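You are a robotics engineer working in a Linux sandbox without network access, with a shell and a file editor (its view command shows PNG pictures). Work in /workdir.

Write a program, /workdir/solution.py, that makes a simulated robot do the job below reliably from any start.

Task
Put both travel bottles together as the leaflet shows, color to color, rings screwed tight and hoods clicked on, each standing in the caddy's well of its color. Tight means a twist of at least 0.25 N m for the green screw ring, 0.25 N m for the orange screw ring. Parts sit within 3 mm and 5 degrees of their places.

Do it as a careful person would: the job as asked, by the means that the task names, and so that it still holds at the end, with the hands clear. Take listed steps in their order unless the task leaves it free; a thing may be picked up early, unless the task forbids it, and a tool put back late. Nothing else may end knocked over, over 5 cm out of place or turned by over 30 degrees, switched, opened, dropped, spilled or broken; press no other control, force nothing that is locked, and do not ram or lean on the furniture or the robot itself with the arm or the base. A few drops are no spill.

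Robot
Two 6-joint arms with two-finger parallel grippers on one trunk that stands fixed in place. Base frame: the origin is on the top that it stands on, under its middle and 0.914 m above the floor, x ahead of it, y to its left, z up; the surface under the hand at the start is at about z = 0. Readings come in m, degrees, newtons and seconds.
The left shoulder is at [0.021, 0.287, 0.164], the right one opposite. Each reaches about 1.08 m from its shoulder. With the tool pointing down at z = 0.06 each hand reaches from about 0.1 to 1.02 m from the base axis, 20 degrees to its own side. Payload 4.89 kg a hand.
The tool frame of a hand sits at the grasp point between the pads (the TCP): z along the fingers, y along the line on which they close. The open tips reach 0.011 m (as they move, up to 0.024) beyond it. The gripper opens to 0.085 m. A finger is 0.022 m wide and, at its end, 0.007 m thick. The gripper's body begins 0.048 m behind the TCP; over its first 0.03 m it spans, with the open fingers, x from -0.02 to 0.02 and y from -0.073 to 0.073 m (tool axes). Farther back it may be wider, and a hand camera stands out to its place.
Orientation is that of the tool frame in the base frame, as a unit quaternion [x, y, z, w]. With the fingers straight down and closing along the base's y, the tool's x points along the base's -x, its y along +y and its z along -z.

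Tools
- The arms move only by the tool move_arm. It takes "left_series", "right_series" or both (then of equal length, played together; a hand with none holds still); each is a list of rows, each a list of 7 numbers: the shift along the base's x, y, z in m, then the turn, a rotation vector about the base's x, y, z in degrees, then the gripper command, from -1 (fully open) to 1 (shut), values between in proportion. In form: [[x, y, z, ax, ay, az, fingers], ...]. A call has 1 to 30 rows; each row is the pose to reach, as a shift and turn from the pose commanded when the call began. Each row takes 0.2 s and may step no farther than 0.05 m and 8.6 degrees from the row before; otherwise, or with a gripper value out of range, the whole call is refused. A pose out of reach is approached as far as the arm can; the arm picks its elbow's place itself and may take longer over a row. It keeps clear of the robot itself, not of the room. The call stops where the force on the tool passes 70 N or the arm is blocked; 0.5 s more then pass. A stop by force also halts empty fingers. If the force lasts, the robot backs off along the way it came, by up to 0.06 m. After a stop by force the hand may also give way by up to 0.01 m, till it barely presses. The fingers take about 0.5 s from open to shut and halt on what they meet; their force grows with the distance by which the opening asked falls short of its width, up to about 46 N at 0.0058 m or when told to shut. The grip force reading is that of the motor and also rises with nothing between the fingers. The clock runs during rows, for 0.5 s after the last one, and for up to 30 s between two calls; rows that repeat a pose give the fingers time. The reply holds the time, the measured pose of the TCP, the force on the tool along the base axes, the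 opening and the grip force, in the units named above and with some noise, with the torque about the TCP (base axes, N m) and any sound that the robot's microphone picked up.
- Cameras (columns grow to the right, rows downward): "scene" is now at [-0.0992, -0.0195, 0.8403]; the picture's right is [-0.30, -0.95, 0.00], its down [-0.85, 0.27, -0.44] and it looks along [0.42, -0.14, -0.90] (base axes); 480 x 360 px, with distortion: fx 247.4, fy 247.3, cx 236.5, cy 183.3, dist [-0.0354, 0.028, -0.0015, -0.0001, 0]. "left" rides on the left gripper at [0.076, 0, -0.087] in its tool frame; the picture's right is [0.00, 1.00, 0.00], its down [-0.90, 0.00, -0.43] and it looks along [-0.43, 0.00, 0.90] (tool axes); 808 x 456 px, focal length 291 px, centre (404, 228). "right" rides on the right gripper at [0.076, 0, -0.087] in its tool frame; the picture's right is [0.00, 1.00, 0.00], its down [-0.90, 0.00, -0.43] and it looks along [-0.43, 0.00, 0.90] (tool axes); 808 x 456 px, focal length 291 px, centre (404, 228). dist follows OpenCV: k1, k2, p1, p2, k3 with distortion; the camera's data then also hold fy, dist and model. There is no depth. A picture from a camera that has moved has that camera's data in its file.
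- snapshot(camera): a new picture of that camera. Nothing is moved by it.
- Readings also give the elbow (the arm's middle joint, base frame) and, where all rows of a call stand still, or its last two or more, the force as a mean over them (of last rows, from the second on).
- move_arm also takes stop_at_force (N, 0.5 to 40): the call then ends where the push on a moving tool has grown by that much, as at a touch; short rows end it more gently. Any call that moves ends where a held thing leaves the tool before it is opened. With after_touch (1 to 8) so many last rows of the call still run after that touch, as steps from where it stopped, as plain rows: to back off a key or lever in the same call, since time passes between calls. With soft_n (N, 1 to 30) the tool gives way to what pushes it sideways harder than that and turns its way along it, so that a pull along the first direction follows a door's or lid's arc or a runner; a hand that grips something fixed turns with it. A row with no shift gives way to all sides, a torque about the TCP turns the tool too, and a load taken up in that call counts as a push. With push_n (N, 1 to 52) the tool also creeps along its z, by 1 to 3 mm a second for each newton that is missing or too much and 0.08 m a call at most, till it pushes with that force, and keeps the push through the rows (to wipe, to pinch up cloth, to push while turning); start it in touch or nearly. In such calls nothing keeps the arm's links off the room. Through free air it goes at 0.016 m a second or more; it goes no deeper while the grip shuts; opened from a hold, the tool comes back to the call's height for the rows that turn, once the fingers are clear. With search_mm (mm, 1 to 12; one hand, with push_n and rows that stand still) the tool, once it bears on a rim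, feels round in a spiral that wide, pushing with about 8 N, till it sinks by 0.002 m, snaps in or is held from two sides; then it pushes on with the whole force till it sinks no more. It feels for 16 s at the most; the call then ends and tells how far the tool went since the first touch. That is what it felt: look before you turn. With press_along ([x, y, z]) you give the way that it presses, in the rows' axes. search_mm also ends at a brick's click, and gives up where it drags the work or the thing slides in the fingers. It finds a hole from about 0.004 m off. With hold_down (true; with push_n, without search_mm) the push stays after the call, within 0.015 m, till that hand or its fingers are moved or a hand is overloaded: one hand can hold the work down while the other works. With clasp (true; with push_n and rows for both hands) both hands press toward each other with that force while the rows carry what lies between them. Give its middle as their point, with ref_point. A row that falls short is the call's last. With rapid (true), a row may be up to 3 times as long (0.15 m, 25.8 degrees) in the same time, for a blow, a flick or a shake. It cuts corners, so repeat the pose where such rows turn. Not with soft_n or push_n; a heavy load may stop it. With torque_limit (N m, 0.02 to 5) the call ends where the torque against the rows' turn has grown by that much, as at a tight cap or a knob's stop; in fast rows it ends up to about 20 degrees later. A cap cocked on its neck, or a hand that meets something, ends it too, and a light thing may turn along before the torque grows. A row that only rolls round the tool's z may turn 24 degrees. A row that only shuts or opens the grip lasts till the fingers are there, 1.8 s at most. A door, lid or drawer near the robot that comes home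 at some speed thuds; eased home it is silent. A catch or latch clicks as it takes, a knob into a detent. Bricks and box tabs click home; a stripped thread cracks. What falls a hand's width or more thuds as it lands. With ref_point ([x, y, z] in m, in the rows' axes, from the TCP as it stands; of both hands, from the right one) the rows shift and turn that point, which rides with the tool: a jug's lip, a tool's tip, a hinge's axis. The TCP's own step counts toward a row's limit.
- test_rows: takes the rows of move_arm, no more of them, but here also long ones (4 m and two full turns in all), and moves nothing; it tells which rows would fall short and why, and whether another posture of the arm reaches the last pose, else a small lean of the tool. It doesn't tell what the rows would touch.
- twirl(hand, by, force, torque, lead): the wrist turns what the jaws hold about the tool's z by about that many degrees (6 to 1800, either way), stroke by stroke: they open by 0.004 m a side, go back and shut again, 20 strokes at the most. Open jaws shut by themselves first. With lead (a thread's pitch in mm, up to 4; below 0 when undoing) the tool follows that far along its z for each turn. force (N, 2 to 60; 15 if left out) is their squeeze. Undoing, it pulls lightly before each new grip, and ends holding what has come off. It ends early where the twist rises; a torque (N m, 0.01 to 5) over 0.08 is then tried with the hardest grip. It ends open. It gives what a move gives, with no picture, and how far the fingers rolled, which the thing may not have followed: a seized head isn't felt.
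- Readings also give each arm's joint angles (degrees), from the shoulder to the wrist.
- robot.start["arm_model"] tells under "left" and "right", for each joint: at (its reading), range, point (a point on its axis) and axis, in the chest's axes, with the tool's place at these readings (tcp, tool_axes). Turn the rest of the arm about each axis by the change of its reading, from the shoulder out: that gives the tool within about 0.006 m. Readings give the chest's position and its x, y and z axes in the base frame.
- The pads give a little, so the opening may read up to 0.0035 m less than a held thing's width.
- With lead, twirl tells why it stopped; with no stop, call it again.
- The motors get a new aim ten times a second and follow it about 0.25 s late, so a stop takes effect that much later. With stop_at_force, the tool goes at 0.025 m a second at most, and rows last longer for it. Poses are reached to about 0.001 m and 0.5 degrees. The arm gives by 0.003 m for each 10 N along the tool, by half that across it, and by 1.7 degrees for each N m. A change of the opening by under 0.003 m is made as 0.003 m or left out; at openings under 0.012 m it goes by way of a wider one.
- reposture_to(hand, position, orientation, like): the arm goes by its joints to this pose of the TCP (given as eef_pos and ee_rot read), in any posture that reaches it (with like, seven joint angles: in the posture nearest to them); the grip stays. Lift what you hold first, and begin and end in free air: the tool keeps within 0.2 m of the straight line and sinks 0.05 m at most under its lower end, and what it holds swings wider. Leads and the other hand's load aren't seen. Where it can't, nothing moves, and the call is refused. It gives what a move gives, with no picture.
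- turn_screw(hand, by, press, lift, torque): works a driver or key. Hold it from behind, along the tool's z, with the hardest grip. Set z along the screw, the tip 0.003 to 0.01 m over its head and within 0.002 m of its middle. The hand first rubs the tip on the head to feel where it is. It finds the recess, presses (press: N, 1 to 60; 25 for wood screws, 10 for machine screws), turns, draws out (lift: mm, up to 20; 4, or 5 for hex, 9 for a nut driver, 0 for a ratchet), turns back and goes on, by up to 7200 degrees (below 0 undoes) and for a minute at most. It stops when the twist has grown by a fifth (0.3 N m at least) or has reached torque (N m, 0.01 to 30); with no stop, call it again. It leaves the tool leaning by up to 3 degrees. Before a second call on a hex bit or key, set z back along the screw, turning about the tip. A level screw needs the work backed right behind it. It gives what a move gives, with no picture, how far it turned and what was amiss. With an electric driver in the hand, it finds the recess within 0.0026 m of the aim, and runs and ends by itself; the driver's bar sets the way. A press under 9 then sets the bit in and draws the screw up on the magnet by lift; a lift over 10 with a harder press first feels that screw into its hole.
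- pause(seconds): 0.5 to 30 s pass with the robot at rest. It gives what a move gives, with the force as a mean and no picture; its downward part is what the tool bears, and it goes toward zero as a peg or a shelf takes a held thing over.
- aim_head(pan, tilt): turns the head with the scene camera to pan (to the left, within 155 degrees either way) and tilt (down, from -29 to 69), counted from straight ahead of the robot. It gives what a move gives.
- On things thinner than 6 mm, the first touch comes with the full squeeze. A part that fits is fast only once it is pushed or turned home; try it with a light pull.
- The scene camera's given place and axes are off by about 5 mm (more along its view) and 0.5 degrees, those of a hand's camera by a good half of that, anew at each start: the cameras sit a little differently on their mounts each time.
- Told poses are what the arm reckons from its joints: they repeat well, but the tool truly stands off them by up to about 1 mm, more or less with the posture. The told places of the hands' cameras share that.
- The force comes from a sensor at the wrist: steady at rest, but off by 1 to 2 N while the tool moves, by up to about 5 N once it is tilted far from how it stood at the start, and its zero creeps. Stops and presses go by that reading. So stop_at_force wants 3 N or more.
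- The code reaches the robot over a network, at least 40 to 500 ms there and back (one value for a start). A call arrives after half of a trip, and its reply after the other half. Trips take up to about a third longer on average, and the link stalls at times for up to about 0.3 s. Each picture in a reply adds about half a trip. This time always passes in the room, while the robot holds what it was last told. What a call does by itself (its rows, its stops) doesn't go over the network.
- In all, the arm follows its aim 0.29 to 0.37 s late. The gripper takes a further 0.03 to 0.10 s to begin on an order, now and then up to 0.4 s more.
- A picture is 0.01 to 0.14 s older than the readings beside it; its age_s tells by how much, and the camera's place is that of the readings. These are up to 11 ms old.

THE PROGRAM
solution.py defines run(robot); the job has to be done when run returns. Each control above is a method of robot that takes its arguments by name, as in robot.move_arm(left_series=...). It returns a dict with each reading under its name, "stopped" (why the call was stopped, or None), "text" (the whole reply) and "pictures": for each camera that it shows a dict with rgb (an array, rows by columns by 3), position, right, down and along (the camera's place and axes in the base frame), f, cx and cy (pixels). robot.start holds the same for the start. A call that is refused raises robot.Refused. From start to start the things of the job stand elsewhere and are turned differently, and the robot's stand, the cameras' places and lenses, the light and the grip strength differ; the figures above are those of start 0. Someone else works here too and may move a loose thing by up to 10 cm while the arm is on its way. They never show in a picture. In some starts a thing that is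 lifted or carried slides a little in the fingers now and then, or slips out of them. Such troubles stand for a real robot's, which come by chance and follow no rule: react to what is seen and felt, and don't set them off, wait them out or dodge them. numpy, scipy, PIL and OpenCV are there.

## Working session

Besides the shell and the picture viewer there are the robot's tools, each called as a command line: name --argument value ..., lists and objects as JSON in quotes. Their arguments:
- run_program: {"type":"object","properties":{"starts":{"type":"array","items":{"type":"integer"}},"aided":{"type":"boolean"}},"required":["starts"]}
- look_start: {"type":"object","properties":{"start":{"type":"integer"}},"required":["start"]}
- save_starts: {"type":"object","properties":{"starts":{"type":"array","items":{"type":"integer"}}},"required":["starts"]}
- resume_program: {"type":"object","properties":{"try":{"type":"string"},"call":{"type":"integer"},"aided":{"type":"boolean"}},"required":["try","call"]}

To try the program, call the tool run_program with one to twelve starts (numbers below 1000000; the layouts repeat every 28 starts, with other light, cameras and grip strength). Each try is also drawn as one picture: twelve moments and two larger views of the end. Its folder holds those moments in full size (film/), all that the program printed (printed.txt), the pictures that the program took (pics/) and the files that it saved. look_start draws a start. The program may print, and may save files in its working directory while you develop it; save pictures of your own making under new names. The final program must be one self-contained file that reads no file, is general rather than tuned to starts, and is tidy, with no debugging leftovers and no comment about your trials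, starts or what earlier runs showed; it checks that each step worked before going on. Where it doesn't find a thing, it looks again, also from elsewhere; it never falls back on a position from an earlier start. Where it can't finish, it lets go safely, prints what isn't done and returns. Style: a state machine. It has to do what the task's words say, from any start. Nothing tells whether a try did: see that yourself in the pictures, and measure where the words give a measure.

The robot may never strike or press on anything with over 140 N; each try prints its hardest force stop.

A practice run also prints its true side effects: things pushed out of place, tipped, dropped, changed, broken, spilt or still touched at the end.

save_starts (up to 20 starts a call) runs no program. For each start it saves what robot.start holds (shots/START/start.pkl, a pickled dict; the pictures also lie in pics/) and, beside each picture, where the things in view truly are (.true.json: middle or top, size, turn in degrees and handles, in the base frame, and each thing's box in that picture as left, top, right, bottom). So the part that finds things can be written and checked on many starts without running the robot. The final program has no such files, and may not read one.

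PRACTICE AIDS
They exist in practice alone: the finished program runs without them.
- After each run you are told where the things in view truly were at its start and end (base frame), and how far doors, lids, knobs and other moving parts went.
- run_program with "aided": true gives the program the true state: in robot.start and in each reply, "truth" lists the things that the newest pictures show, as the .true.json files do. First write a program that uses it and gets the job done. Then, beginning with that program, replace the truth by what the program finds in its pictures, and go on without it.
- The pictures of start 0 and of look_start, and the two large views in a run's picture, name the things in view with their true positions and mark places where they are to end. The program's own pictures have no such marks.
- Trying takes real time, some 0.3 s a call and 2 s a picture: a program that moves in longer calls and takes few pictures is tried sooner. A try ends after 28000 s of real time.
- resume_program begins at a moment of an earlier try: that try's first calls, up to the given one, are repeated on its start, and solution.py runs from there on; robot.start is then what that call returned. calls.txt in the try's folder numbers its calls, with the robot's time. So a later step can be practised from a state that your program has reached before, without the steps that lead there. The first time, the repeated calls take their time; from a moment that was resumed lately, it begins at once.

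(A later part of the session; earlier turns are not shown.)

run_program --starts '[0,1,2,3,4,5,6,7,9,10,12,19]' --aided true

```text
start 0: the program ran to its end; ended at 298 s after 167 calls; force stops 0; side effects: none; picture: runs/022_start0/film.png
truly, at the start (base frame, m): bottle caddy middle [0.267, -0.042, 0.019], turned 36.0 degrees; green travel bottle middle [0.17, -0.491, 0.053], turned -55.0 degrees; bottle vent middle [0.481, -0.125, 0.036], turned 10.0 degrees; orange travel bottle middle [0.119, 0.106, 0.053], turned 126.0 degrees; bottle vent middle [0.575, -0.192, 0.036], turned -57.0 degrees; bottle teat middle [0.208, 0.133, 0.02], turned 169.0 degrees; green screw ring middle [0.254, -0.354, 0.01], turned 29.0 degrees; green bottle hood middle [0.068, -0.21, 0.028], turned 77.0 degrees; orange screw ring middle [0.282, 0.229, 0.01], turned 67.0 degrees; orange bottle hood middle [0.239, -0.247, 0.028], turned 81.0 degrees; scanner cradle plug middle [0.68, 0.03, 0.068], turned 90.0 degrees; bottle leaflet middle [0.498, 0.217, 0.133], turned -93.0 degrees; stretch wrap roll middle [0.75, -0.4, 0.075], turned 90.0 degrees; scanner cradle cord middle [0.738, 0.023, 0.011]; label printer plug middle [0.68, -0.21, 0.068], turned 90.0 degrees; packing tape roll middle [0.78, -0.52, 0.024], turned 90.0 degrees
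truly, at the end (base frame, m): bottle caddy middle [0.267, -0.042, 0.019], turned 36.0 degrees; green travel bottle middle [0.227, -0.071, 0.059], turned 55.0 degrees; bottle vent middle [0.227, -0.071, 0.089], turned -10.0 degrees; bottle teat middle [0.308, -0.012, 0.133], turned -4.0 degrees; orange travel bottle middle [0.308, -0.012, 0.059], turned 95.0 degrees; bottle vent middle [0.308, -0.012, 0.089], turned -27.0 degrees; bottle teat middle [0.227, -0.071, 0.133], turned 149.0 degrees; green screw ring middle [0.254, -0.354, 0.01], turned 29.0 degrees; green bottle hood middle [0.068, -0.21, 0.028], turned 77.0 degrees; orange screw ring middle [0.282, 0.229, 0.01], turned 67.0 degrees; orange bottle hood middle [0.239, -0.247, 0.028], turned 81.0 degrees; drying stand middle [0.43, -0.325, 0.034], turned -90.0 degrees; stretch wrap roll middle [0.75, -0.4, 0.075], turned 90.0 degrees
truly, parts that move: label roll cover turns from 0 (shut) to 100 (open) degrees: -0 at the start, -0 to -0 on the way, -0 at the end; label text dial turns from -60 (shut) to 60 (open) degrees: -60 at the start, -60 to -60 on the way, -60 at the end; wrap top drawer slides from 0 (shut) to 430 (open) mm: 0 at the start, 0 to 0 on the way, 0 at the end; wrap second drawer slides from 0 (shut) to 430 (open) mm: 0 at the start, 0 to 0 on the way, 0 at the end; serving drawer slides from 0 (shut) to 430 (open) mm: 0 at the start, 0 to 0 on the way, 0 at the end
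Setback: the left arm fell short of a pose.
Setback: the left arm fell short of a pose.
Setback: the left arm fell short of a pose.
Setback: the left arm fell short of a pose.
Setback: the left arm fell short of a pose.
Setback: the left arm fell short of a pose.
Setback: the left arm fell short of a pose.
Not done.

start 1: the program ran to its end; ended at 226 s after 115 calls; force stops 0; side effects: none; picture: runs/022_start1/film.png
truly, at the start (base frame, m): bottle caddy middle [0.422, 0.147, 0.019], turned -142.0 degrees; green travel bottle middle [0.17, 0.049, 0.053], turned -76.0 degrees; bottle vent middle [0.249, 0.137, 0.036], turned 90.0 degrees; bottle teat middle [0.165, 0.156, 0.02], turned 87.0 degrees; orange travel bottle middle [0.22, 0.343, 0.053], turned 115.0 degrees; bottle vent middle [0.264, -0.069, 0.036], turned 72.0 degrees; bottle teat middle [0.206, 0.221, 0.02], turned 13.0 degrees; green screw ring middle [0.183, -0.117, 0.01], turned -86.0 degrees; green bottle hood middle [0.037, -0.164, 0.028], turned -104.0 degrees; orange bottle hood middle [0.37, -0.278, 0.028], turned 5.0 degrees; label printer plug middle [0.63, 0.04, 0.068], turned 90.0 degrees; bottle leaflet middle [0.429, 0.525, 0.133], turned -90.0 degrees; stretch wrap roll middle [0.7, -0.15, 0.075], turned 90.0 degrees; scanner cradle plug middle [0.63, 0.28, 0.068], turned 90.0 degrees; label roll cover middle [0.828, 0.02, 0.111], turned to -0.0 degrees (shut 0.0, open 100.0); drying stand middle [0.38, -0.075, 0.034], turned -90.0 degrees
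truly, at the end (base frame, m): bottle caddy middle [0.422, 0.147, 0.019], turned -142.0 degrees; green travel bottle middle [0.164, -0.007, 0.028], turned -41.0 degrees; bottle vent middle [0.249, 0.137, 0.036], turned 90.0 degrees; bottle teat middle [0.165, 0.156, 0.02], turned 87.0 degrees; orange travel bottle middle [0.382, 0.116, 0.059], turned 68.0 degrees; bottle vent middle [0.264, -0.069, 0.036], turned 72.0 degrees; bottle teat middle [0.206, 0.221, 0.02], turned 13.0 degrees; green screw ring middle [0.183, -0.117, 0.01], turned -86.0 degrees; green bottle hood middle [0.037, -0.164, 0.028], turned -104.0 degrees; orange screw ring middle [0.261, 0.551, 0.01], turned -101.0 degrees; orange bottle hood middle [0.37, -0.278, 0.028], turned 5.0 degrees; drying stand middle [0.38, -0.075, 0.034], turned -90.0 degrees; pothos cutting middle [0.446, -0.586, 0.115], turned 90.0 degrees; glass plant bowl middle [0.445, -0.6, 0.063], turned 90.0 degrees; bottle leaflet middle [0.429, 0.525, 0.133], turned -90.0 degrees; stretch wrap roll middle [0.7, -0.15, 0.075], turned 90.0 degrees
truly, parts that move: label roll cover turns from 0 (shut) to 100 (open) degrees: -0 at the start, -0 to -0 on the way, -0 at the end
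Setback: the left arm was stopped on its way: stopped in row 4 (left hand): the held thing left the tool; the commanded pose is now the measured one.
Setback: the green bottle is not where it was.
Setback: I find no clear grasp for a bottle.
Setback: I find no clear grasp for a bottle.
Setback: I find no clear grasp for a bottle.
Setback: I find no clear grasp for a bottle.
Setback: I find no clear grasp for a bottle.
Not done.

start 2: the program ran to its end; ended at 261 s after 135 calls; force stops 0; side effects: none; picture: runs/022_start2/film.png
truly, at the start (base frame, m): bottle caddy middle [0.498, -0.031, 0.019], turned -166.0 degrees; green travel bottle middle [0.514, -0.398, 0.053], turned 158.0 degrees; bottle vent middle [0.14, -0.242, 0.036], turned -93.0 degrees; bottle teat middle [0.276, -0.001, 0.02], turned 79.0 degrees; orange travel bottle middle [0.253, 0.089, 0.053], turned 48.0 degrees; bottle vent middle [0.315, -0.215, 0.036], turned -76.0 degrees; bottle teat middle [0.23, 0.182, 0.02], turned 151.0 degrees; green screw ring middle [0.229, -0.24, 0.01], turned 158.0 degrees; green bottle hood middle [0.29, -0.117, 0.028], turned 131.0 degrees; orange screw ring middle [0.247, 0.274, 0.01], turned 107.0 degrees; orange bottle hood middle [0.353, -0.456, 0.028], turned 88.0 degrees; scanner cradle plug middle [0.68, 0.08, 0.068], turned 90.0 degrees; scanner cradle cord middle [0.738, 0.073, 0.011]; card terminal plug middle [0.68, 0.3, 0.068], turned 90.0 degrees; stretch wrap roll middle [0.75, -0.35, 0.075], turned 90.0 degrees; label printer plug middle [0.68, -0.16, 0.068], turned 90.0 degrees
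truly, at the end (base frame, m): bottle caddy middle [0.498, -0.031, 0.019], turned -166.0 degrees; green travel bottle middle [0.547, -0.019, 0.059], turned -163.0 degrees; bottle vent middle [0.14, -0.242, 0.036], turned -93.0 degrees; bottle teat middle [0.276, -0.001, 0.02], turned 79.0 degrees; orange travel bottle middle [0.45, -0.043, 0.059], turned 18.0 degrees; bottle vent middle [0.547, -0.019, 0.089], turned -46.0 degrees; bottle teat middle [0.23, 0.182, 0.02], turned 151.0 degrees; green screw ring middle [0.229, -0.24, 0.01], turned 158.0 degrees; green bottle hood middle [0.29, -0.117, 0.028], turned 131.0 degrees; orange screw ring middle [0.247, 0.274, 0.01], turned 107.0 degrees; drying stand middle [0.43, -0.275, 0.034], turned -90.0 degrees; bottle leaflet middle [0.412, 0.346, 0.133], turned -91.0 degrees; sealed water bottle middle [0.65, 0.54, 0.101], turned 90.0 degrees
truly, parts that move: label roll cover turns from 0 (shut) to 100 (open) degrees: -0 at the start, -0 to -0 on the way, -0 at the end; serving drawer slides from 0 (shut) to 430 (open) mm: 0 at the start, 0 to 0 on the way, 0 at the end
Setback: the right arm fell short of a pose.
Setback: the right arm fell short of a pose.
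Setback: the right arm fell short of a pose.
Setback: the right arm fell short of a pose.
Setback: the right arm fell short of a pose.
Setback: the right arm fell short of a pose.
Setback: the right arm fell short of a pose.
Not done.

start 3: the program ran to its end; ended at 614 s after 339 calls; force stops 0; side effects: none; picture: runs/022_start3/film.png
truly, at the start (base frame, m): bottle caddy middle [0.432, -0.031, 0.019], turned -93.0 degrees; green travel bottle middle [0.23, -0.079, 0.053], turned -149.0 degrees; bottle vent middle [0.311, -0.308, 0.036], turned 32.0 degrees; bottle teat middle [0.385, -0.365, 0.02], turned -157.0 degrees; orange travel bottle middle [0.227, 0.106, 0.053], turned 115.0 degrees; bottle vent middle [0.065, -0.069, 0.036], turned 82.0 degrees; bottle teat middle [0.3, 0.255, 0.02], turned 9.0 degrees; green screw ring middle [0.311, -0.211, 0.01], turned 23.0 degrees; green bottle hood middle [0.215, -0.399, 0.028], turned 79.0 degrees; orange screw ring middle [0.328, 0.141, 0.01], turned -166.0 degrees; orange bottle hood middle [0.571, -0.315, 0.028], turned -19.0 degrees; scanner cradle plug middle [0.68, 0.13, 0.068], turned 90.0 degrees; label printer plug middle [0.68, -0.11, 0.068], turned 90.0 degrees; scanner cradle cord middle [0.738, 0.123, 0.011]; drying stand middle [0.43, -0.225, 0.034], turned -90.0 degrees; bottle leaflet middle [0.484, 0.32, 0.133], turned -90.0 degrees
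truly, at the end (base frame, m): bottle caddy middle [0.434, -0.031, 0.019], turned -93.0 degrees; green travel bottle middle [0.437, 0.02, 0.059], turned -134.0 degrees; bottle vent middle [0.432, -0.081, 0.089], turned 46.0 degrees; bottle teat middle [0.432, -0.08, 0.133], turned -130.0 degrees; orange travel bottle middle [0.433, -0.081, 0.059], turned 73.0 degrees; bottle teat middle [0.437, 0.02, 0.133], turned -18.0 degrees; green screw ring middle [0.437, 0.02, 0.108], turned -148.0 degrees; green bottle hood middle [0.437, 0.02, 0.131], turned 145.0 degrees; orange screw ring middle [0.433, -0.081, 0.108], turned -34.0 degrees; orange bottle hood middle [0.433, -0.081, 0.131], turned 11.0 degrees; bottle leaflet middle [0.484, 0.32, 0.133], turned -90.0 degrees; sealed water bottle middle [0.65, 0.59, 0.101], turned 90.0 degrees; pothos cutting middle [0.496, -0.736, 0.115], turned 90.0 degrees; drying stand middle [0.43, -0.225, 0.034], turned -90.0 degrees; glass plant bowl middle [0.495, -0.75, 0.063], turned 90.0 degrees
truly, parts that move: label roll cover turns from 0 (shut) to 100 (open) degrees: -0 at the start, -0 to -0 on the way, -0 at the end; label text dial turns from -60 (shut) to 60 (open) degrees: -60 at the start, -60 to -60 on the way, -60 at the end; wrap top drawer slides from 0 (shut) to 430 (open) mm: 0 at the start, 0 to 0 on the way, 0 at the end; serving drawer slides from 0 (shut) to 430 (open) mm: 0 at the start, 0 to 0 on the way, 0 at the end; wrap second drawer slides from 0 (shut) to 430 (open) mm: 0 at the start, 0 to 0 on the way, 0 at the end
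Setback: the green bottle is not where it was.
Both bottles are put together and stand in their wells.

start 4: the program ran to its end; ended at 671 s after 319 calls; force stops 0; side effects: none; picture: runs/022_start4/film.png
truly, at the start (base frame, m): bottle caddy middle [0.306, -0.067, 0.019], turned -16.0 degrees; green travel bottle middle [0.138, -0.05, 0.053], turned 165.0 degrees; bottle vent middle [0.349, 0.049, 0.036], turned -7.0 degrees; bottle teat middle [0.528, -0.023, 0.02], turned -69.0 degrees; orange travel bottle middle [0.003, 0.107, 0.053], turned 109.0 degrees; bottle vent middle [0.489, -0.285, 0.036], turned 111.0 degrees; bottle teat middle [0.272, 0.061, 0.02], turned -55.0 degrees; green screw ring middle [0.143, -0.192, 0.01], turned 80.0 degrees; orange screw ring middle [0.232, 0.39, 0.01], turned 167.0 degrees; orange bottle hood middle [0.294, -0.27, 0.028], turned -156.0 degrees; label printer plug middle [0.63, -0.11, 0.068], turned 90.0 degrees; stretch wrap roll middle [0.7, -0.3, 0.075], turned 90.0 degrees; packing tape roll middle [0.73, -0.42, 0.024], turned 90.0 degrees; pothos cutting middle [0.446, -0.736, 0.115], turned 90.0 degrees; drying stand middle [0.38, -0.225, 0.034], turned -90.0 degrees; scanner cradle cord middle [0.688, 0.123, 0.011]
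truly, at the end (base frame, m): bottle caddy middle [0.309, -0.067, 0.019], turned -17.0 degrees; green travel bottle middle [0.261, -0.052, 0.059], turned 169.0 degrees; bottle vent middle [0.261, -0.052, 0.089], turned -13.0 degrees; bottle teat middle [0.358, -0.081, 0.133], turned -63.0 degrees; orange travel bottle middle [0.358, -0.081, 0.059], turned 134.0 degrees; bottle teat middle [0.26, -0.052, 0.133], turned -72.0 degrees; green screw ring middle [0.261, -0.052, 0.108], turned -103.0 degrees; green bottle hood middle [0.261, -0.052, 0.131], turned 45.0 degrees; orange screw ring middle [0.358, -0.081, 0.108], turned -94.0 degrees; orange bottle hood middle [0.358, -0.081, 0.131], turned -136.0 degrees; bottle leaflet middle [0.421, 0.337, 0.133], turned -91.0 degrees; sealed water bottle middle [0.6, 0.59, 0.101], turned 90.0 degrees; pothos cutting middle [0.446, -0.736, 0.115], turned 90.0 degrees; stretch wrap roll middle [0.7, -0.3, 0.075], turned 90.0 degrees; drying stand middle [0.38, -0.225, 0.034], turned -90.0 degrees; glass plant bowl middle [0.445, -0.75, 0.063], turned 90.0 degrees
truly, parts that move: label roll cover turns from 0 (shut) to 100 (open) degrees: -0 at the start, -0 to -0 on the way, -0 at the end; label text dial turns from -60 (shut) to 60 (open) degrees: -60 at the start, -60 to -60 on the way, -60 at the end; scan button slides from 0 (shut) to 2 (open) mm: -0 at the start, -0 to -0 on the way, -0 at the end; serving drawer slides from 0 (shut) to 430 (open) mm: 0 at the start, 0 to 0 on the way, 0 at the end; wrap top drawer slides from 0 (shut) to 430 (open) mm: 0 at the start, 0 to 0 on the way, 0 at the end
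Both bottles are put together and stand in their wells.

start 5: the program ran to its end; ended at 573 s after 321 calls; force stops 0; side effects: none; picture: runs/022_start5/film.png
truly, at the start (base frame, m): bottle caddy middle [0.252, -0.122, 0.019], turned -147.0 degrees; green travel bottle middle [0.208, -0.282, 0.053], turned -59.0 degrees; bottle vent middle [0.338, -0.254, 0.036], turned 158.0 degrees; bottle teat middle [0.427, -0.503, 0.02], turned -178.0 degrees; orange travel bottle middle [0.182, 0.016, 0.053], turned 166.0 degrees; bottle vent middle [0.522, -0.16, 0.036], turned 71.0 degrees; bottle teat middle [0.139, 0.277, 0.02], turned -7.0 degrees; green screw ring middle [0.191, -0.55, 0.01], turned 119.0 degrees; green bottle hood middle [0.243, -0.401, 0.028], turned 35.0 degrees; orange screw ring middle [0.172, 0.158, 0.01], turned -37.0 degrees; orange bottle hood middle [0.345, -0.396, 0.028], turned -159.0 degrees; drying stand middle [0.43, -0.325, 0.034], turned -90.0 degrees; bottle leaflet middle [0.43, 0.227, 0.133], turned -74.0 degrees; label printer cord middle [0.752, -0.217, 0.011]
truly, at the end (base frame, m): bottle caddy middle [0.254, -0.12, 0.019], turned -147.0 degrees; green travel bottle middle [0.297, -0.093, 0.059], turned -41.0 degrees; bottle teat middle [0.296, -0.093, 0.133], turned -120.0 degrees; orange travel bottle middle [0.212, -0.147, 0.059], turned 138.0 degrees; bottle vent middle [0.296, -0.093, 0.089], turned 82.0 degrees; bottle teat middle [0.212, -0.147, 0.133], turned 50.0 degrees; green screw ring middle [0.297, -0.093, 0.108], turned 24.0 degrees; green bottle hood middle [0.297, -0.093, 0.131], turned 95.0 degrees; orange screw ring middle [0.212, -0.147, 0.108], turned 97.0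 degrees; orange bottle hood middle [0.212, -0.147, 0.131], turned -99.0 degrees; sealed water bottle middle [0.65, 0.49, 0.101], turned 90.0 degrees; drying stand middle [0.43, -0.325, 0.034], turned -90.0 degrees; bottle leaflet middle [0.43, 0.227, 0.133], turned -74.0 degrees; stretch wrap roll middle [0.75, -0.4, 0.075], turned 90.0 degrees
truly, parts that move: label roll cover turns from 0 (shut) to 100 (open) degrees: -0 at the start, -0 to -0 on the way, -0 at the end; wrap top drawer slides from 0 (shut) to 430 (open) mm: 0 at the start, 0 to 0 on the way, 0 at the end; serving drawer slides from 0 (shut) to 430 (open) mm: 0 at the start, 0 to 0 on the way, 0 at the end; wrap second drawer slides from 0 (shut) to 430 (open) mm: 0 at the start, 0 to 0 on the way, 0 at the end
Both bottles are put together and stand in their wells.

start 6: the program ran to its end; ended at 650 s after 338 calls; force stops 0; side effects: none; picture: runs/022_start6/film.png
truly, at the start (base frame, m): bottle caddy middle [0.231, -0.022, 0.019], turned 140.0 degrees; green travel bottle middle [0.385, -0.077, 0.053], turned -74.0 degrees; bottle vent middle [0.577, -0.234, 0.036], turned 33.0 degrees; bottle teat middle [0.326, -0.371, 0.02], turned -123.0 degrees; orange travel bottle middle [0.211, 0.409, 0.053], turned 179.0 degrees; bottle vent middle [0.456, 0.023, 0.036], turned 74.0 degrees; bottle teat middle [0.271, 0.31, 0.02], turned -18.0 degrees; green screw ring middle [0.215, -0.377, 0.01], turned 108.0 degrees; orange screw ring middle [0.176, 0.304, 0.01], turned 52.0 degrees; orange bottle hood middle [0.228, -0.237, 0.028], turned -94.0 degrees; bottle leaflet middle [0.491, 0.323, 0.133], turned -88.0 degrees; drying stand middle [0.43, -0.225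, 0.034], turned -90.0 degrees; stretch wrap roll middle [0.75, -0.3, 0.075], turned 90.0 degrees; scanner cradle cord middle [0.738, 0.123, 0.011]; label printer cord middle [0.752, -0.118, 0.011]; sealed water bottle middle [0.65, 0.59, 0.101], turned 90.0 degrees
truly, at the end (base frame, m): bottle caddy middle [0.233, -0.021, 0.019], turned 140.0 degrees; green travel bottle middle [0.272, -0.052, 0.059], turned -91.0 degrees; bottle vent middle [0.194, 0.012, 0.089], turned 78.0 degrees; orange travel bottle middle [0.195, 0.012, 0.059], turned 116.0 degrees; bottle vent middle [0.271, -0.052, 0.089], turned 47.0 degrees; bottle teat middle [0.195, 0.012, 0.133], turned -83.0 degrees; green screw ring middle [0.272, -0.052, 0.108], turned -4.0 degrees; green bottle hood middle [0.272, -0.052, 0.131], turned 66.0 degrees; orange screw ring middle [0.195, 0.012, 0.108], turned -162.0 degrees; orange bottle hood middle [0.195, 0.012, 0.131], turned -55.0 degrees; bottle leaflet middle [0.491, 0.323, 0.133], turned -88.0 degrees; pothos cutting middle [0.496, -0.736, 0.115], turned 90.0 degrees; drying stand middle [0.43, -0.225, 0.034], turned -90.0 degrees; glass plant bowl middle [0.495, -0.75, 0.063], turned 90.0 degrees
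truly, parts that move: label roll cover turns from 0 (shut) to 100 (open) degrees: -0 at the start, -0 to -0 on the way, -0 at the end; scan button slides from 0 (shut) to 2 (open) mm: -0 at the start, -0 to -0 on the way, -0 at the end
Setback: the right hand was stopped on its way out: stopped in row 5 (right hand): the held thing left the tool; the commanded pose is now the measured one.
Both bottles are put together and stand in their wells.

start 7: the program ran to its end; ended at 682 s after 325 calls; force stops 0; side effects: none; picture: runs/022_start7/film.png
truly, at the start (base frame, m): bottle caddy middle [0.228, -0.052, 0.019], turned 80.0 degrees; green travel bottle middle [0.366, -0.098, 0.053], turned -83.0 degrees; bottle vent middle [0.402, -0.019, 0.036], turned -169.0 degrees; bottle teat middle [0.534, -0.284, 0.02], turned 90.0 degrees; orange travel bottle middle [0.112, 0.067, 0.053], turned 13.0 degrees; bottle vent middle [0.449, -0.471, 0.036], turned -178.0 degrees; bottle teat middle [0.055, 0.269, 0.02], turned 179.0 degrees; green screw ring middle [0.016, -0.289, 0.01], turned -7.0 degrees; green bottle hood middle [0.185, -0.228, 0.028], turned -92.0 degrees; orange screw ring middle [0.254, 0.105, 0.01], turned 13.0 degrees; orange bottle hood middle [0.278, -0.253, 0.028], turned -79.0 degrees; scanner cradle plug middle [0.63, 0.08, 0.068], turned 90.0 degrees; stretch wrap roll middle [0.7, -0.35, 0.075], turned 90.0 degrees; card terminal plug middle [0.63, 0.3, 0.068], turned 90.0 degrees; bottle leaflet middle [0.412, 0.284, 0.133], turned -90.0 degrees; scanner cradle cord middle [0.688, 0.073, 0.011]
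truly, at the end (base frame, m): bottle caddy middle [0.229, -0.051, 0.019], turned 79.0 degrees; green travel bottle middle [0.22, -0.099, 0.059], turned -100.0 degrees; bottle vent middle [0.221, -0.1, 0.089], turned 163.0 degrees; orange travel bottle middle [0.239, -0.003, 0.059], turned -20.0 degrees; bottle vent middle [0.239, -0.003, 0.089], turned -112.0 degrees; green screw ring middle [0.22, -0.099, 0.108], turned 117.0 degrees; green bottle hood middle [0.22, -0.099, 0.131], turned -71.0 degrees; orange screw ring middle [0.239, -0.003, 0.108], turned 165.0 degrees; orange bottle hood middle [0.239, -0.003, 0.131], turned -69.0 degrees; sealed water bottle middle [0.6, 0.54, 0.101], turned 90.0 degrees; bottle leaflet middle [0.412, 0.284, 0.133], turned -90.0 degrees; stretch wrap roll middle [0.7, -0.35, 0.075], turned 90.0 degrees; drying stand middle [0.38, -0.275, 0.034], turned -90.0 degrees; pothos cutting middle [0.446, -0.786, 0.115], turned 90.0 degrees
truly, parts that move: label roll cover turns from 0 (shut) to 100 (open) degrees: -0 at the start, -0 to -0 on the way, -0 at the end; label text dial turns from -60 (shut) to 60 (open) degrees: -60 at the start, -60 to -60 on the way, -60 at the end
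Setback: the left arm was stopped on its way: stopped in row 10 (left hand): the held thing left the tool; the commanded pose is now the measured one.
Setback: the left arm fell short of a pose.
Both bottles are put together and stand in their wells.

start 9: the program ran to its end; ended at 324 s after 163 calls; force stops 0; side effects: none; picture: runs/022_start9/film.png
truly, at the start (base frame, m): bottle caddy middle [0.197, -0.04, 0.019], turned -143.0 degrees; green travel bottle middle [0.406, -0.004, 0.053], turned 160.0 degrees; bottle vent middle [0.207, -0.192, 0.036], turned -171.0 degrees; bottle teat middle [0.561, -0.181, 0.02], turned 88.0 degrees; orange travel bottle middle [0.266, 0.328, 0.053], turned -114.0 degrees; bottle vent middle [0.508, -0.283, 0.036], turned 133.0 degrees; bottle teat middle [0.116, 0.162, 0.02], turned -71.0 degrees; green screw ring middle [0.314, -0.268, 0.01], turned 67.0 degrees; green bottle hood middle [0.172, -0.279, 0.028], turned 88.0 degrees; orange screw ring middle [0.286, 0.147, 0.01], turned 90.0 degrees; orange bottle hood middle [0.403, -0.406, 0.028], turned 41.0 degrees; scanner cradle plug middle [0.68, 0.13, 0.068], turned 90.0 degrees; label printer plug middle [0.68, -0.11, 0.068], turned 90.0 degrees; scanner cradle cord middle [0.738, 0.123, 0.011]; stretch wrap roll middle [0.75, -0.3, 0.075], turned 90.0 degrees; label printer cord middle [0.752, -0.118, 0.011]
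truly, at the end (base frame, m): bottle caddy middle [0.197, -0.04, 0.019], turned -143.0 degrees; green travel bottle middle [0.236, -0.01, 0.059], turned 150.0 degrees; bottle vent middle [0.157, -0.069, 0.089], turned -141.0 degrees; bottle teat middle [0.561, -0.181, 0.02], turned 88.0 degrees; orange travel bottle middle [0.157, -0.07, 0.059], turned 166.0 degrees; bottle vent middle [0.236, -0.01, 0.089], turned -177.0 degrees; bottle teat middle [0.236, -0.01, 0.133], turned -72.0 degrees; green screw ring middle [0.314, -0.268, 0.01], turned 67.0 degrees; green bottle hood middle [0.172, -0.279, 0.028], turned 88.0 degrees; orange screw ring middle [0.286, 0.147, 0.01], turned 90.0 degrees; orange bottle hood middle [0.403, -0.406, 0.028], turned 41.0 degrees; scanner cradle plug middle [0.68, 0.13, 0.068], turned 90.0 degrees; card terminal plug middle [0.68, 0.35, 0.068], turned 90.0 degrees; bottle leaflet middle [0.462, 0.296, 0.133], turned -97.0 degrees; scanner cradle cord middle [0.738, 0.123, 0.011]; pothos cutting middle [0.496, -0.736, 0.115], turned 90.0 degrees
truly, parts that move: label roll cover turns from 0 (shut) to 100 (open) degrees: -0 at the start, -0 to -0 on the way, -0 at the end; label text dial turns from -60 (shut) to 60 (open) degrees: -60 at the start, -60 to -60 on the way, -60 at the end; scan button slides from 0 (shut) to 2 (open) mm: -0 at the start, -0 to -0 on the way, -0 at the end; serving drawer slides from 0 (shut) to 430 (open) mm: 0 at the start, 0 to 0 on the way, 0 at the end; wrap top drawer slides from 0 (shut) to 430 (open) mm: 0 at the start, 0 to 0 on the way, 0 at the end; wrap second drawer slides from 0 (shut) to 430 (open) mm: 0 at the start, 0 to 0 on the way, 0 at the end
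Setback: the hand met something on its way to the grey teat.
Setback: I find no clear grasp for a teat.
Setback: I find no clear grasp for a teat.
Setback: I find no clear grasp for a teat.
Setback: I find no clear grasp for a teat.
Setback: I find no clear grasp for a teat.
Setback: I find no clear grasp for a teat.
Not done.

start 10: the program ran to its end; ended at 565 s after 320 calls; force stops 0; side effects: none; picture: runs/022_start10/film.png
truly, at the start (base frame, m): bottle caddy middle [0.292, 0.011, 0.019], turned -92.0 degrees; green travel bottle middle [0.395, 0.097, 0.053], turned 36.0 degrees; bottle vent middle [0.201, -0.169, 0.036], turned 141.0 degrees; bottle teat middle [0.31, -0.329, 0.02], turned 36.0 degrees; orange travel bottle middle [0.265, 0.173, 0.053], turned 128.0 degrees; bottle vent middle [0.428, -0.004, 0.036], turned -167.0 degrees; bottle teat middle [0.287, 0.306, 0.02], turned 95.0 degrees; green screw ring middle [0.127, 0.036, 0.01], turned 119.0 degrees; green bottle hood middle [0.3, -0.434, 0.028], turned 71.0 degrees; orange screw ring middle [0.163, 0.276, 0.01], turned 135.0 degrees; orange bottle hood middle [0.224, -0.291, 0.028], turned -120.0 degrees; scanner cradle plug middle [0.63, 0.18, 0.068], turned 90.0 degrees; label printer plug middle [0.63, -0.06, 0.068], turned 90.0 degrees; scanner cradle cord middle [0.688, 0.173, 0.011]; stretch wrap roll middle [0.7, -0.25, 0.075], turned 90.0 degrees; bottle leaflet middle [0.443, 0.368, 0.133], turned -89.0 degrees
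truly, at the end (base frame, m): bottle caddy middle [0.292, 0.01, 0.019], turned -92.0 degrees; green travel bottle middle [0.295, 0.06, 0.059], turned 28.0 degrees; bottle vent middle [0.29, -0.04, 0.089], turned 143.0 degrees; bottle teat middle [0.295, 0.061, 0.133], turned 46.0 degrees; orange travel bottle middle [0.29, -0.04, 0.059], turned 102.0 degrees; bottle vent middle [0.295, 0.061, 0.089], turned -167.0 degrees; bottle teat middle [0.29, -0.04, 0.133], turned 66.0 degrees; green screw ring middle [0.295, 0.06, 0.108], turned -58.0 degrees; green bottle hood middle [0.295, 0.06, 0.131], turned 152.0 degrees; orange screw ring middle [0.29, -0.04, 0.108], turned -89.0 degrees; orange bottle hood middle [0.29, -0.04, 0.131], turned -80.0 degrees; bottle leaflet middle [0.443, 0.368, 0.133], turned -89.0 degrees; pothos cutting middle [0.446, -0.686, 0.115], turned 90.0 degrees; glass plant bowl middle [0.445, -0.7, 0.063], turned 90.0 degrees; stretch wrap roll middle [0.7, -0.25, 0.075], turned 90.0 degrees; card terminal cord middle [0.702, 0.472, 0.009]
truly, parts that move: label roll cover turns from 0 (shut) to 100 (open) degrees: -0 at the start, -0 to -0 on the way, -0 at the end; scan button slides from 0 (shut) to 2 (open) mm: -0 at the start, -0 to -0 on the way, -0 at the end; label text dial turns from -60 (shut) to 60 (open) degrees: -60 at the start, -60 to -60 on the way, -60 at the end
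Both bottles are put together and stand in their wells.

start 12: the program ran to its end; ended at 666 s after 314 calls; force stops 0; side effects: none; picture: runs/022_start12/film.png
truly, at the start (base frame, m): bottle caddy middle [0.321, 0.002, 0.019], turned -89.0 degrees; green travel bottle middle [0.425, -0.063, 0.053], turned 98.0 degrees; bottle vent middle [0.428, 0.014, 0.036], turned -95.0 degrees; bottle teat middle [0.135, -0.32, 0.02], turned 130.0 degrees; orange travel bottle middle [0.169, 0.106, 0.053], turned -152.0 degrees; bottle vent middle [0.386, -0.377, 0.036], turned -56.0 degrees; bottle teat middle [0.306, 0.281, 0.02], turned -60.0 degrees; green screw ring middle [0.238, -0.206, 0.01], turned -87.0 degrees; green bottle hood middle [0.04, -0.178, 0.028], turned -75.0 degrees; orange screw ring middle [0.206, 0.2, 0.01], turned 154.0 degrees; orange bottle hood middle [0.202, -0.113, 0.028], turned 98.0 degrees; card terminal plug middle [0.68, 0.35, 0.068], turned 90.0 degrees; bottle leaflet middle [0.499, 0.322, 0.133], turned -91.0 degrees; sealed water bottle middle [0.65, 0.59, 0.101], turned 90.0 degrees; card terminal cord middle [0.752, 0.422, 0.009]; scanner cradle plug middle [0.68, 0.13, 0.068], turned 90.0 degrees
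truly, at the end (base frame, m): bottle caddy middle [0.323, 0.002, 0.019], turned -89.0 degrees; green travel bottle middle [0.322, 0.053, 0.059], turned 110.0 degrees; orange travel bottle middle [0.324, -0.049, 0.059], turned 169.0 degrees; bottle vent middle [0.324, -0.048, 0.089], turned -17.0 degrees; green screw ring middle [0.322, 0.053, 0.108], turned 107.0 degrees; green bottle hood middle [0.322, 0.053, 0.131], turned -94.0 degrees; orange screw ring middle [0.324, -0.049, 0.108], turned -62.0 degrees; orange bottle hood middle [0.324, -0.049, 0.131], turned 108.0 degrees; bottle leaflet middle [0.499, 0.322, 0.133], turned -91.0 degrees; sealed water bottle middle [0.65, 0.59, 0.101], turned 90.0 degrees; pothos cutting middle [0.496, -0.736, 0.115], turned 90.0 degrees; drying stand middle [0.43, -0.225, 0.034], turned -90.0 degrees; glass plant bowl middle [0.495, -0.75, 0.063], turned 90.0 degrees
truly, parts that move: label roll cover turns from 0 (shut) to 100 (open) degrees: -0 at the start, -0 to -0 on the way, -0 at the end; serving drawer slides from 0 (shut) to 430 (open) mm: 0 at the start, 0 to 0 on the way, 0 at the end
Both bottles are put together and stand in their wells.

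start 19: the program ran to its end; ended at 656 s after 346 calls; force stops 0; side effects: none; picture: runs/022_start19/film.png
truly, at the start (base frame, m): bottle caddy middle [0.378, 0.065, 0.019], turned 46.0 degrees; green travel bottle middle [0.261, -0.099, 0.053], turned -116.0 degrees; bottle vent middle [0.12, -0.281, 0.036], turned 33.0 degrees; bottle teat middle [0.119, -0.034, 0.02], turned -29.0 degrees; orange travel bottle middle [0.281, 0.234, 0.053], turned 122.0 degrees; bottle vent middle [0.453, -0.211, 0.016], turned 11.0 degrees; bottle teat middle [0.043, 0.24, 0.02], turned 143.0 degrees; green screw ring middle [0.23, -0.204, 0.01], turned -16.0 degrees; green bottle hood middle [0.176, 0.083, 0.028], turned -156.0 degrees; orange screw ring middle [0.17, 0.263, 0.01], turned 13.0 degrees; orange bottle hood middle [0.395, -0.289, 0.028], turned 158.0 degrees; card terminal plug middle [0.68, 0.45, 0.068], turned 90.0 degrees; scanner cradle plug middle [0.68, 0.23, 0.068], turned 90.0 degrees; bottle leaflet middle [0.471, 0.472, 0.133], turned -85.0 degrees; drying stand middle [0.415, -0.128, 0.034], turned -87.0 degrees; scanner cradle cord middle [0.738, 0.223, 0.011]
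truly, at the end (base frame, m): bottle caddy middle [0.38, 0.064, 0.019], turned 46.0 degrees; green travel bottle middle [0.347, 0.029, 0.059], turned -103.0 degrees; bottle vent middle [0.347, 0.029, 0.089], turned 36.0 degrees; orange travel bottle middle [0.416, 0.1, 0.059], turned 94.0 degrees; bottle vent middle [0.415, 0.099, 0.089], turned -162.0 degrees; green screw ring middle [0.347, 0.029, 0.108], turned 167.0 degrees; green bottle hood middle [0.347, 0.029, 0.131], turned -176.0 degrees; orange screw ring middle [0.416, 0.1, 0.108], turned 166.0 degrees; orange bottle hood middle [0.416, 0.1, 0.131], turned -175.0 degrees; bottle leaflet middle [0.471, 0.472, 0.133], turned -85.0 degrees; pothos cutting middle [0.496, -0.636, 0.115], turned 90.0 degrees; glass plant bowl middle [0.495, -0.65, 0.063], turned 90.0 degrees
truly, parts that move: label roll cover turns from 0 (shut) to 100 (open) degrees: -0 at the start, -0 to -0 on the way, -0 at the end
Setback: the right arm fell short of a pose.
Setback: the orange hood is not where it was.
Both bottles are put together and stand in their wells.
```

```bash
cd /workdir; for s in 0 2 7 19; do L=runs/022_start$s/log.txt; echo "== $s"; grep -m2 -B2 "TROUBLE.*short" $L | cut -c1-420; done; for s in 1 6 7; do L=runs/022_start$s/log.txt; echo "== $s"; grep -m1 -B7 -A7 "TROUBLE.*held thing" $L | cut -c1-170; done
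```

```text
== 0
   #154 t269 r n12 [153.3 -450.5 168.3]  -> 461.6 -462.6 389.3 F 0.9 -0.2 -0.3 Tz 0.01 w 44.3 g 0 q6 -14
   #155 t274 l n17 [-232.1 -618.5 -121.1]  -> 249.2 -144.2 270.2 F 0.0 1.2 -0.6 Tz 0.00 w 78.4 g 0 q6 -56 left hand out of reach, approached as far as the arm can: row 17 (row 17: the arm would meet the other arm; short by 0.023 m and 3.0 degrees)
TROUBLE the left arm fell short of a pose
--
   green ring 253.9 -354.0 9.5 tilt 0 left lean 15 park -18.0 cost 1.1
   #157 t278 l n6 [19.3 -192.4 -163.8]  -> 249.8 -146.4 268.9 F 0.1 1.4 -0.2 Tz 0.02 w 78.4 g 0 q6 -56 left hand out of reach, approached as far as the arm can: row 1 (row 1: the arm would meet the other arm; short by 0.04 m and 4.0 degrees)
TROUBLE the left arm fell short of a pose
== 2
   #103 t198 r n1 [-0.6 -0.0 0.0]  -> 139.5 -241.7 166.7 F 0.5 -0.1 0.0 Tz 0.02 w 36.7 g 0 q6 -147
   #104 t202 r n17 [0.1 -0.1 -80.1] {'stop_at_force': 6.0} -> 140.0 -241.6 93.1 F 0.8 -0.2 0.1 Tz 0.01 w 36.7 g 0 q6 -147 right hand out of reach, approached as far as the arm can: row 17 (row 17: the arm would meet the robot's body; short by 0.007 m and 0.0 degrees)
TROUBLE the right arm fell short of a pose
--
   #109 t209 r n1 [0.1 0.1 -0.2]  -> 139.6 -242.5 165.7 F -0.1 -0.1 -0.2 Tz -0.01 w 36.7 g 0 q6 -158
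   #110 t212 r n16 [0.1 0.1 -79.8] {'stop_at_force': 6.0} -> 139.7 -242.5 104.0 F 0.5 0.0 1.0 Tz 0.01 w 36.7 g 0 q6 -158 right hand out of reach, approached as far as the arm can: row 14 (row 14: the arm would meet the robot's body; short by 0.007 m and 0.0 degrees)
TROUBLE the right arm fell short of a pose
== 7
   #290 t614 r n12 [241.5 -362.6 166.1]  -> 461.6 -462.8 389.1 F -1.1 -1.8 -1.1 Tz -0.07 w 84.7 g 0 q6 -14
   #291 t618 l n19 [-183.4 -714.9 -131.3]  -> 290.0 -243.3 259.4 F -0.2 -0.3 -0.4 Tz 0.01 w 82.4 g 0 q6 -68 left hand out of reach, approached as far as the arm can: row 19 (row 19: the arm would meet the other arm; short by 0.015 m and 2.0 degrees)
TROUBLE the left arm fell short of a pose
== 19
   #79 t157 r n1 [-0.2 -1.7 0.1]  -> 135.8 -263.2 165.4 F 0.6 0.5 0.0 Tz -0.01 w 35.9 g 0 q6 157
   #80 t161 r n16 [-13.5 -15.8 -77.2] {'stop_at_force': 6.0} -> 122.1 -277.9 92.1 F 0.4 0.0 0.1 Tz -0.01 w 35.9 g 0 q6 154 right hand out of reach, approached as far as the arm can: row 16 (row 16: the arm would meet the robot's body; short by 0.003 m and 0.0 degrees)
TROUBLE the right arm fell short of a pose
== 1
   #47 t98 l n1 [-0.1 -0.0 -0.0] {'stop_at_force': 6.0} -> 170.2 49.2 75.0 F -0.3 -0.4 0.5 Tz 0.00 w 80.4 g 0 q6 23
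   #48 t100 l n2 [0.0 0.0 0.0]  -> 170.2 49.2 75.2 F -0.4 -0.7 0.5 Tz 0.00 w 53.1 g 18 q6 23
   #49 t102 l n6 [-0.1 -0.1 79.9]  -> 169.9 49.2 154.7 F -0.7 -0.4 -1.0 Tz -0.02 w 53.1 g 19 q6 23
   pic 21 #50
   fit green bottle dof 5 ok score 0.58 -> 0.66 moved 0.4 -0.0 -2.3 tilt 1.3 ERR 0.1 -0.9 -2.3 tilt 0 yaw -76.0
CARRY #50 real 168
   #51 t103 l n10 [291.0 129.6 6.4]  -> 281.0 67.7 159.9 F -0.4 -0.5 0.0 Tz 0.01 w 50.1 g 0 q6 24 stopped in row 4 (left hand): the held thing left the tool; the commande
TROUBLE the left arm was stopped on its way: stopped in row 4 (left hand): the held thing left the tool; the commanded pose is now the measured one
RECOVER #51 real 171
   pic 22 #52
   fit green bottle dof 5 FAILED score -1.00 -> -1.00 moved 0.0 0.0 0.0 tilt 0.1 ERR 116.8 74.5 109.2 tilt 90 yaw -41.0
   #53 t105 l n2 [0.0 0.0 0.0]  -> 280.8 68.0 159.6 F -0.5 -0.3 0.1 Tz 0.00 w 66.0 g 0 q6 24
CHOOSE #53 real 174
SEARCH #53 real 174
   #54 t106 l n1 [0.1 0.3 29.4]  -> 280.7 68.1 189.5 F -0.3 -0.3 -0.1 Tz 0.00 w 66.0 g 0 q6 24
== 6
   #155 t291 r n1 [-0.9 0.0 0.1]  -> 253.6 -354.9 98.7 F -1.6 -1.0 0.8 Tz 0.01 w 78.4 g 0 q6 -28
   #156 t295 r n16 [-34.7 -20.0 -69.2] {'stop_at_force': 6.0} -> 218.9 -375.1 29.3 F -1.2 -1.1 1.8 Tz -0.03 w 78.4 g 0 q6 -33
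   pic 50 #157
   fit green ring dof 2 ok score 0.77 -> 0.77 moved -0.2 -0.9 0.0 tilt 0.0 ERR -0.2 -0.9 -0.5 tilt 0 yaw 108.0
   #158 t296 r n1 [-0.0 0.1 0.1] {'stop_at_force': 6.0} -> 218.9 -375.1 29.5 F -1.2 -1.1 1.7 Tz -0.02 w 78.4 g 0 q6 -33
   #159 t298 r n2 [0.0 0.0 0.0]  -> 219.0 -375.1 29.6 F -1.1 -1.0 1.5 Tz -0.02 w 49.2 g 17 q6 -33
   #160 t299 r n6 [34.6 20.1 69.4]  -> 244.7 -360.0 81.5 F -1.4 -1.4 1.3 Tz -0.04 w 44.8 g 0 q6 -29 stopped in row 5 (right hand): the held thing left the tool; the comma
TROUBLE the right hand was stopped on its way out: stopped in row 5 (right hand): the held thing left the tool; the commanded pose is now the measured one
RECOVER #160 real 455
   pic 51 #161
   fit green ring dof 5 FAILED score 0.13 -> 0.13 moved 0.0 0.0 0.0 tilt 0.2 ERR 7.8 15.0 51.4 tilt 0 yaw 106.0
   #162 t301 r n2 [0.0 0.0 0.0]  -> 244.7 -360.1 81.2 F -1.7 -1.3 1.3 Tz -0.04 w 61.6 g 0 q6 -29
CHOOSE #162 real 457
SEARCH #162 real 457
   #163 t304 r n9 [225.0 -113.8 293.9]  -> 469.3 -473.8 375.5 F -1.7 -1.4 1.7 Tz -0.14 w 61.6 g 0 q6 -15
== 7
   #144 t302 l n1 [0.0 -0.1 0.0] {'stop_at_force': 6.0} -> 54.0 263.9 30.5 F 0.2 0.4 -0.9 Tz 0.08 w 60.0 g 0 q6 -30
   #145 t304 l n2 [0.0 0.0 0.0]  -> 54.0 263.8 30.7 F 0.0 0.2 -0.2 Tz 0.07 w 28.7 g 3 q6 -30
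   #146 t306 l n6 [-6.9 -39.5 69.2]  -> 47.0 223.8 99.4 F 0.3 0.4 -1.0 Tz 0.09 w 28.7 g 2 q6 -26
   pic 46 #147
   fit grey teat dof 5 ok score 0.97 -> 0.98 moved 0.0 0.8 -2.1 tilt 2.1 ERR -0.0 -0.2 -2.4 tilt 0 yaw 180.0
CARRY #147 real 447
   #148 t310 l n10 [189.8 -233.4 124.0]  -> 237.3 -9.8 223.2 F 0.3 0.5 -1.4 Tz 0.09 w 28.4 g 2 q6 -28 stopped in row 10 (left hand): the held thing left the tool; the com
TROUBLE the left arm was stopped on its way: stopped in row 10 (left hand): the held thing left the tool; the commanded pose is now the measured one
RECOVER #148 real 453
   pic 47 #149
   fit grey teat dof 5 ok score 0.87 -> 0.82 moved -0.4 3.2 6.7 tilt 1.5 ERR -0.0 2.7 7.1 tilt 1 yaw -167.0
CHOOSE #149 real 455
CARRY #149 real 455
SEAT #149 real 455
   pic 48 #150
```

```bash
cd /workdir && ls && ls dev dev/src runs && wc -l dev/src/*.py dev/*.py && nproc && free -g
```

```text
dev
pics
runs
shots
solution.py
start0
tmp
dev:
__pycache__
build.py
crop.py
kin.py
lib.py
main.py
mont.py
off.py
ov.py
rect.py
smont.py
src
tail_log.py
tail_survey.py
tail_truth.py
view.py

dev/src:
00_head.py
10_arm.py
15_parts.py
20_picture.py
25_map.py
30_find.py
35_scene.py
40_plan.py
45_grasp.py
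50_job.py

runs:
002_start1
004_start0
005_start0
006_start24
007_start24
008_start24
009_start24
010_start24
011_start24
012_start24
013_start24
014_start24
015_start24
016_start3
017_start0
018_start1
018_start11
018_start19
018_start21
018_start25
018_start26
018_start3
018_start4
018_start5
018_start6
018_start7
018_start8
019_start24
020_start24
021_start24
022_start0
022_start1
022_start10
022_start12
022_start19
022_start2
022_start3
022_start4
022_start5
022_start6
022_start7
022_start9
    77 dev/src/00_head.py
   230 dev/src/10_arm.py
    70 dev/src/15_parts.py
   113 dev/src/20_picture.py
   107 dev/src/25_map.py
   250 dev/src/30_find.py
    94 dev/src/35_scene.py
   116 dev/src/40_plan.py
   168 dev/src/45_grasp.py
   355 dev/src/50_job.py
     5 dev/build.py
     7 dev/crop.py
    53 dev/kin.py
    88 dev/lib.py
  1580 dev/main.py
    13 dev/mont.py
    48 dev/off.py
    12 dev/ov.py
    16 dev/rect.py
    11 dev/smont.py
    66 dev/tail_log.py
    36 dev/tail_survey.py
    11 dev/tail_truth.py
    23 dev/view.py
  3549 total
2
               total        used        free      shared  buff/cache   available
Mem:               3           0           3           0           0           3
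Swap:              0           0           0
```

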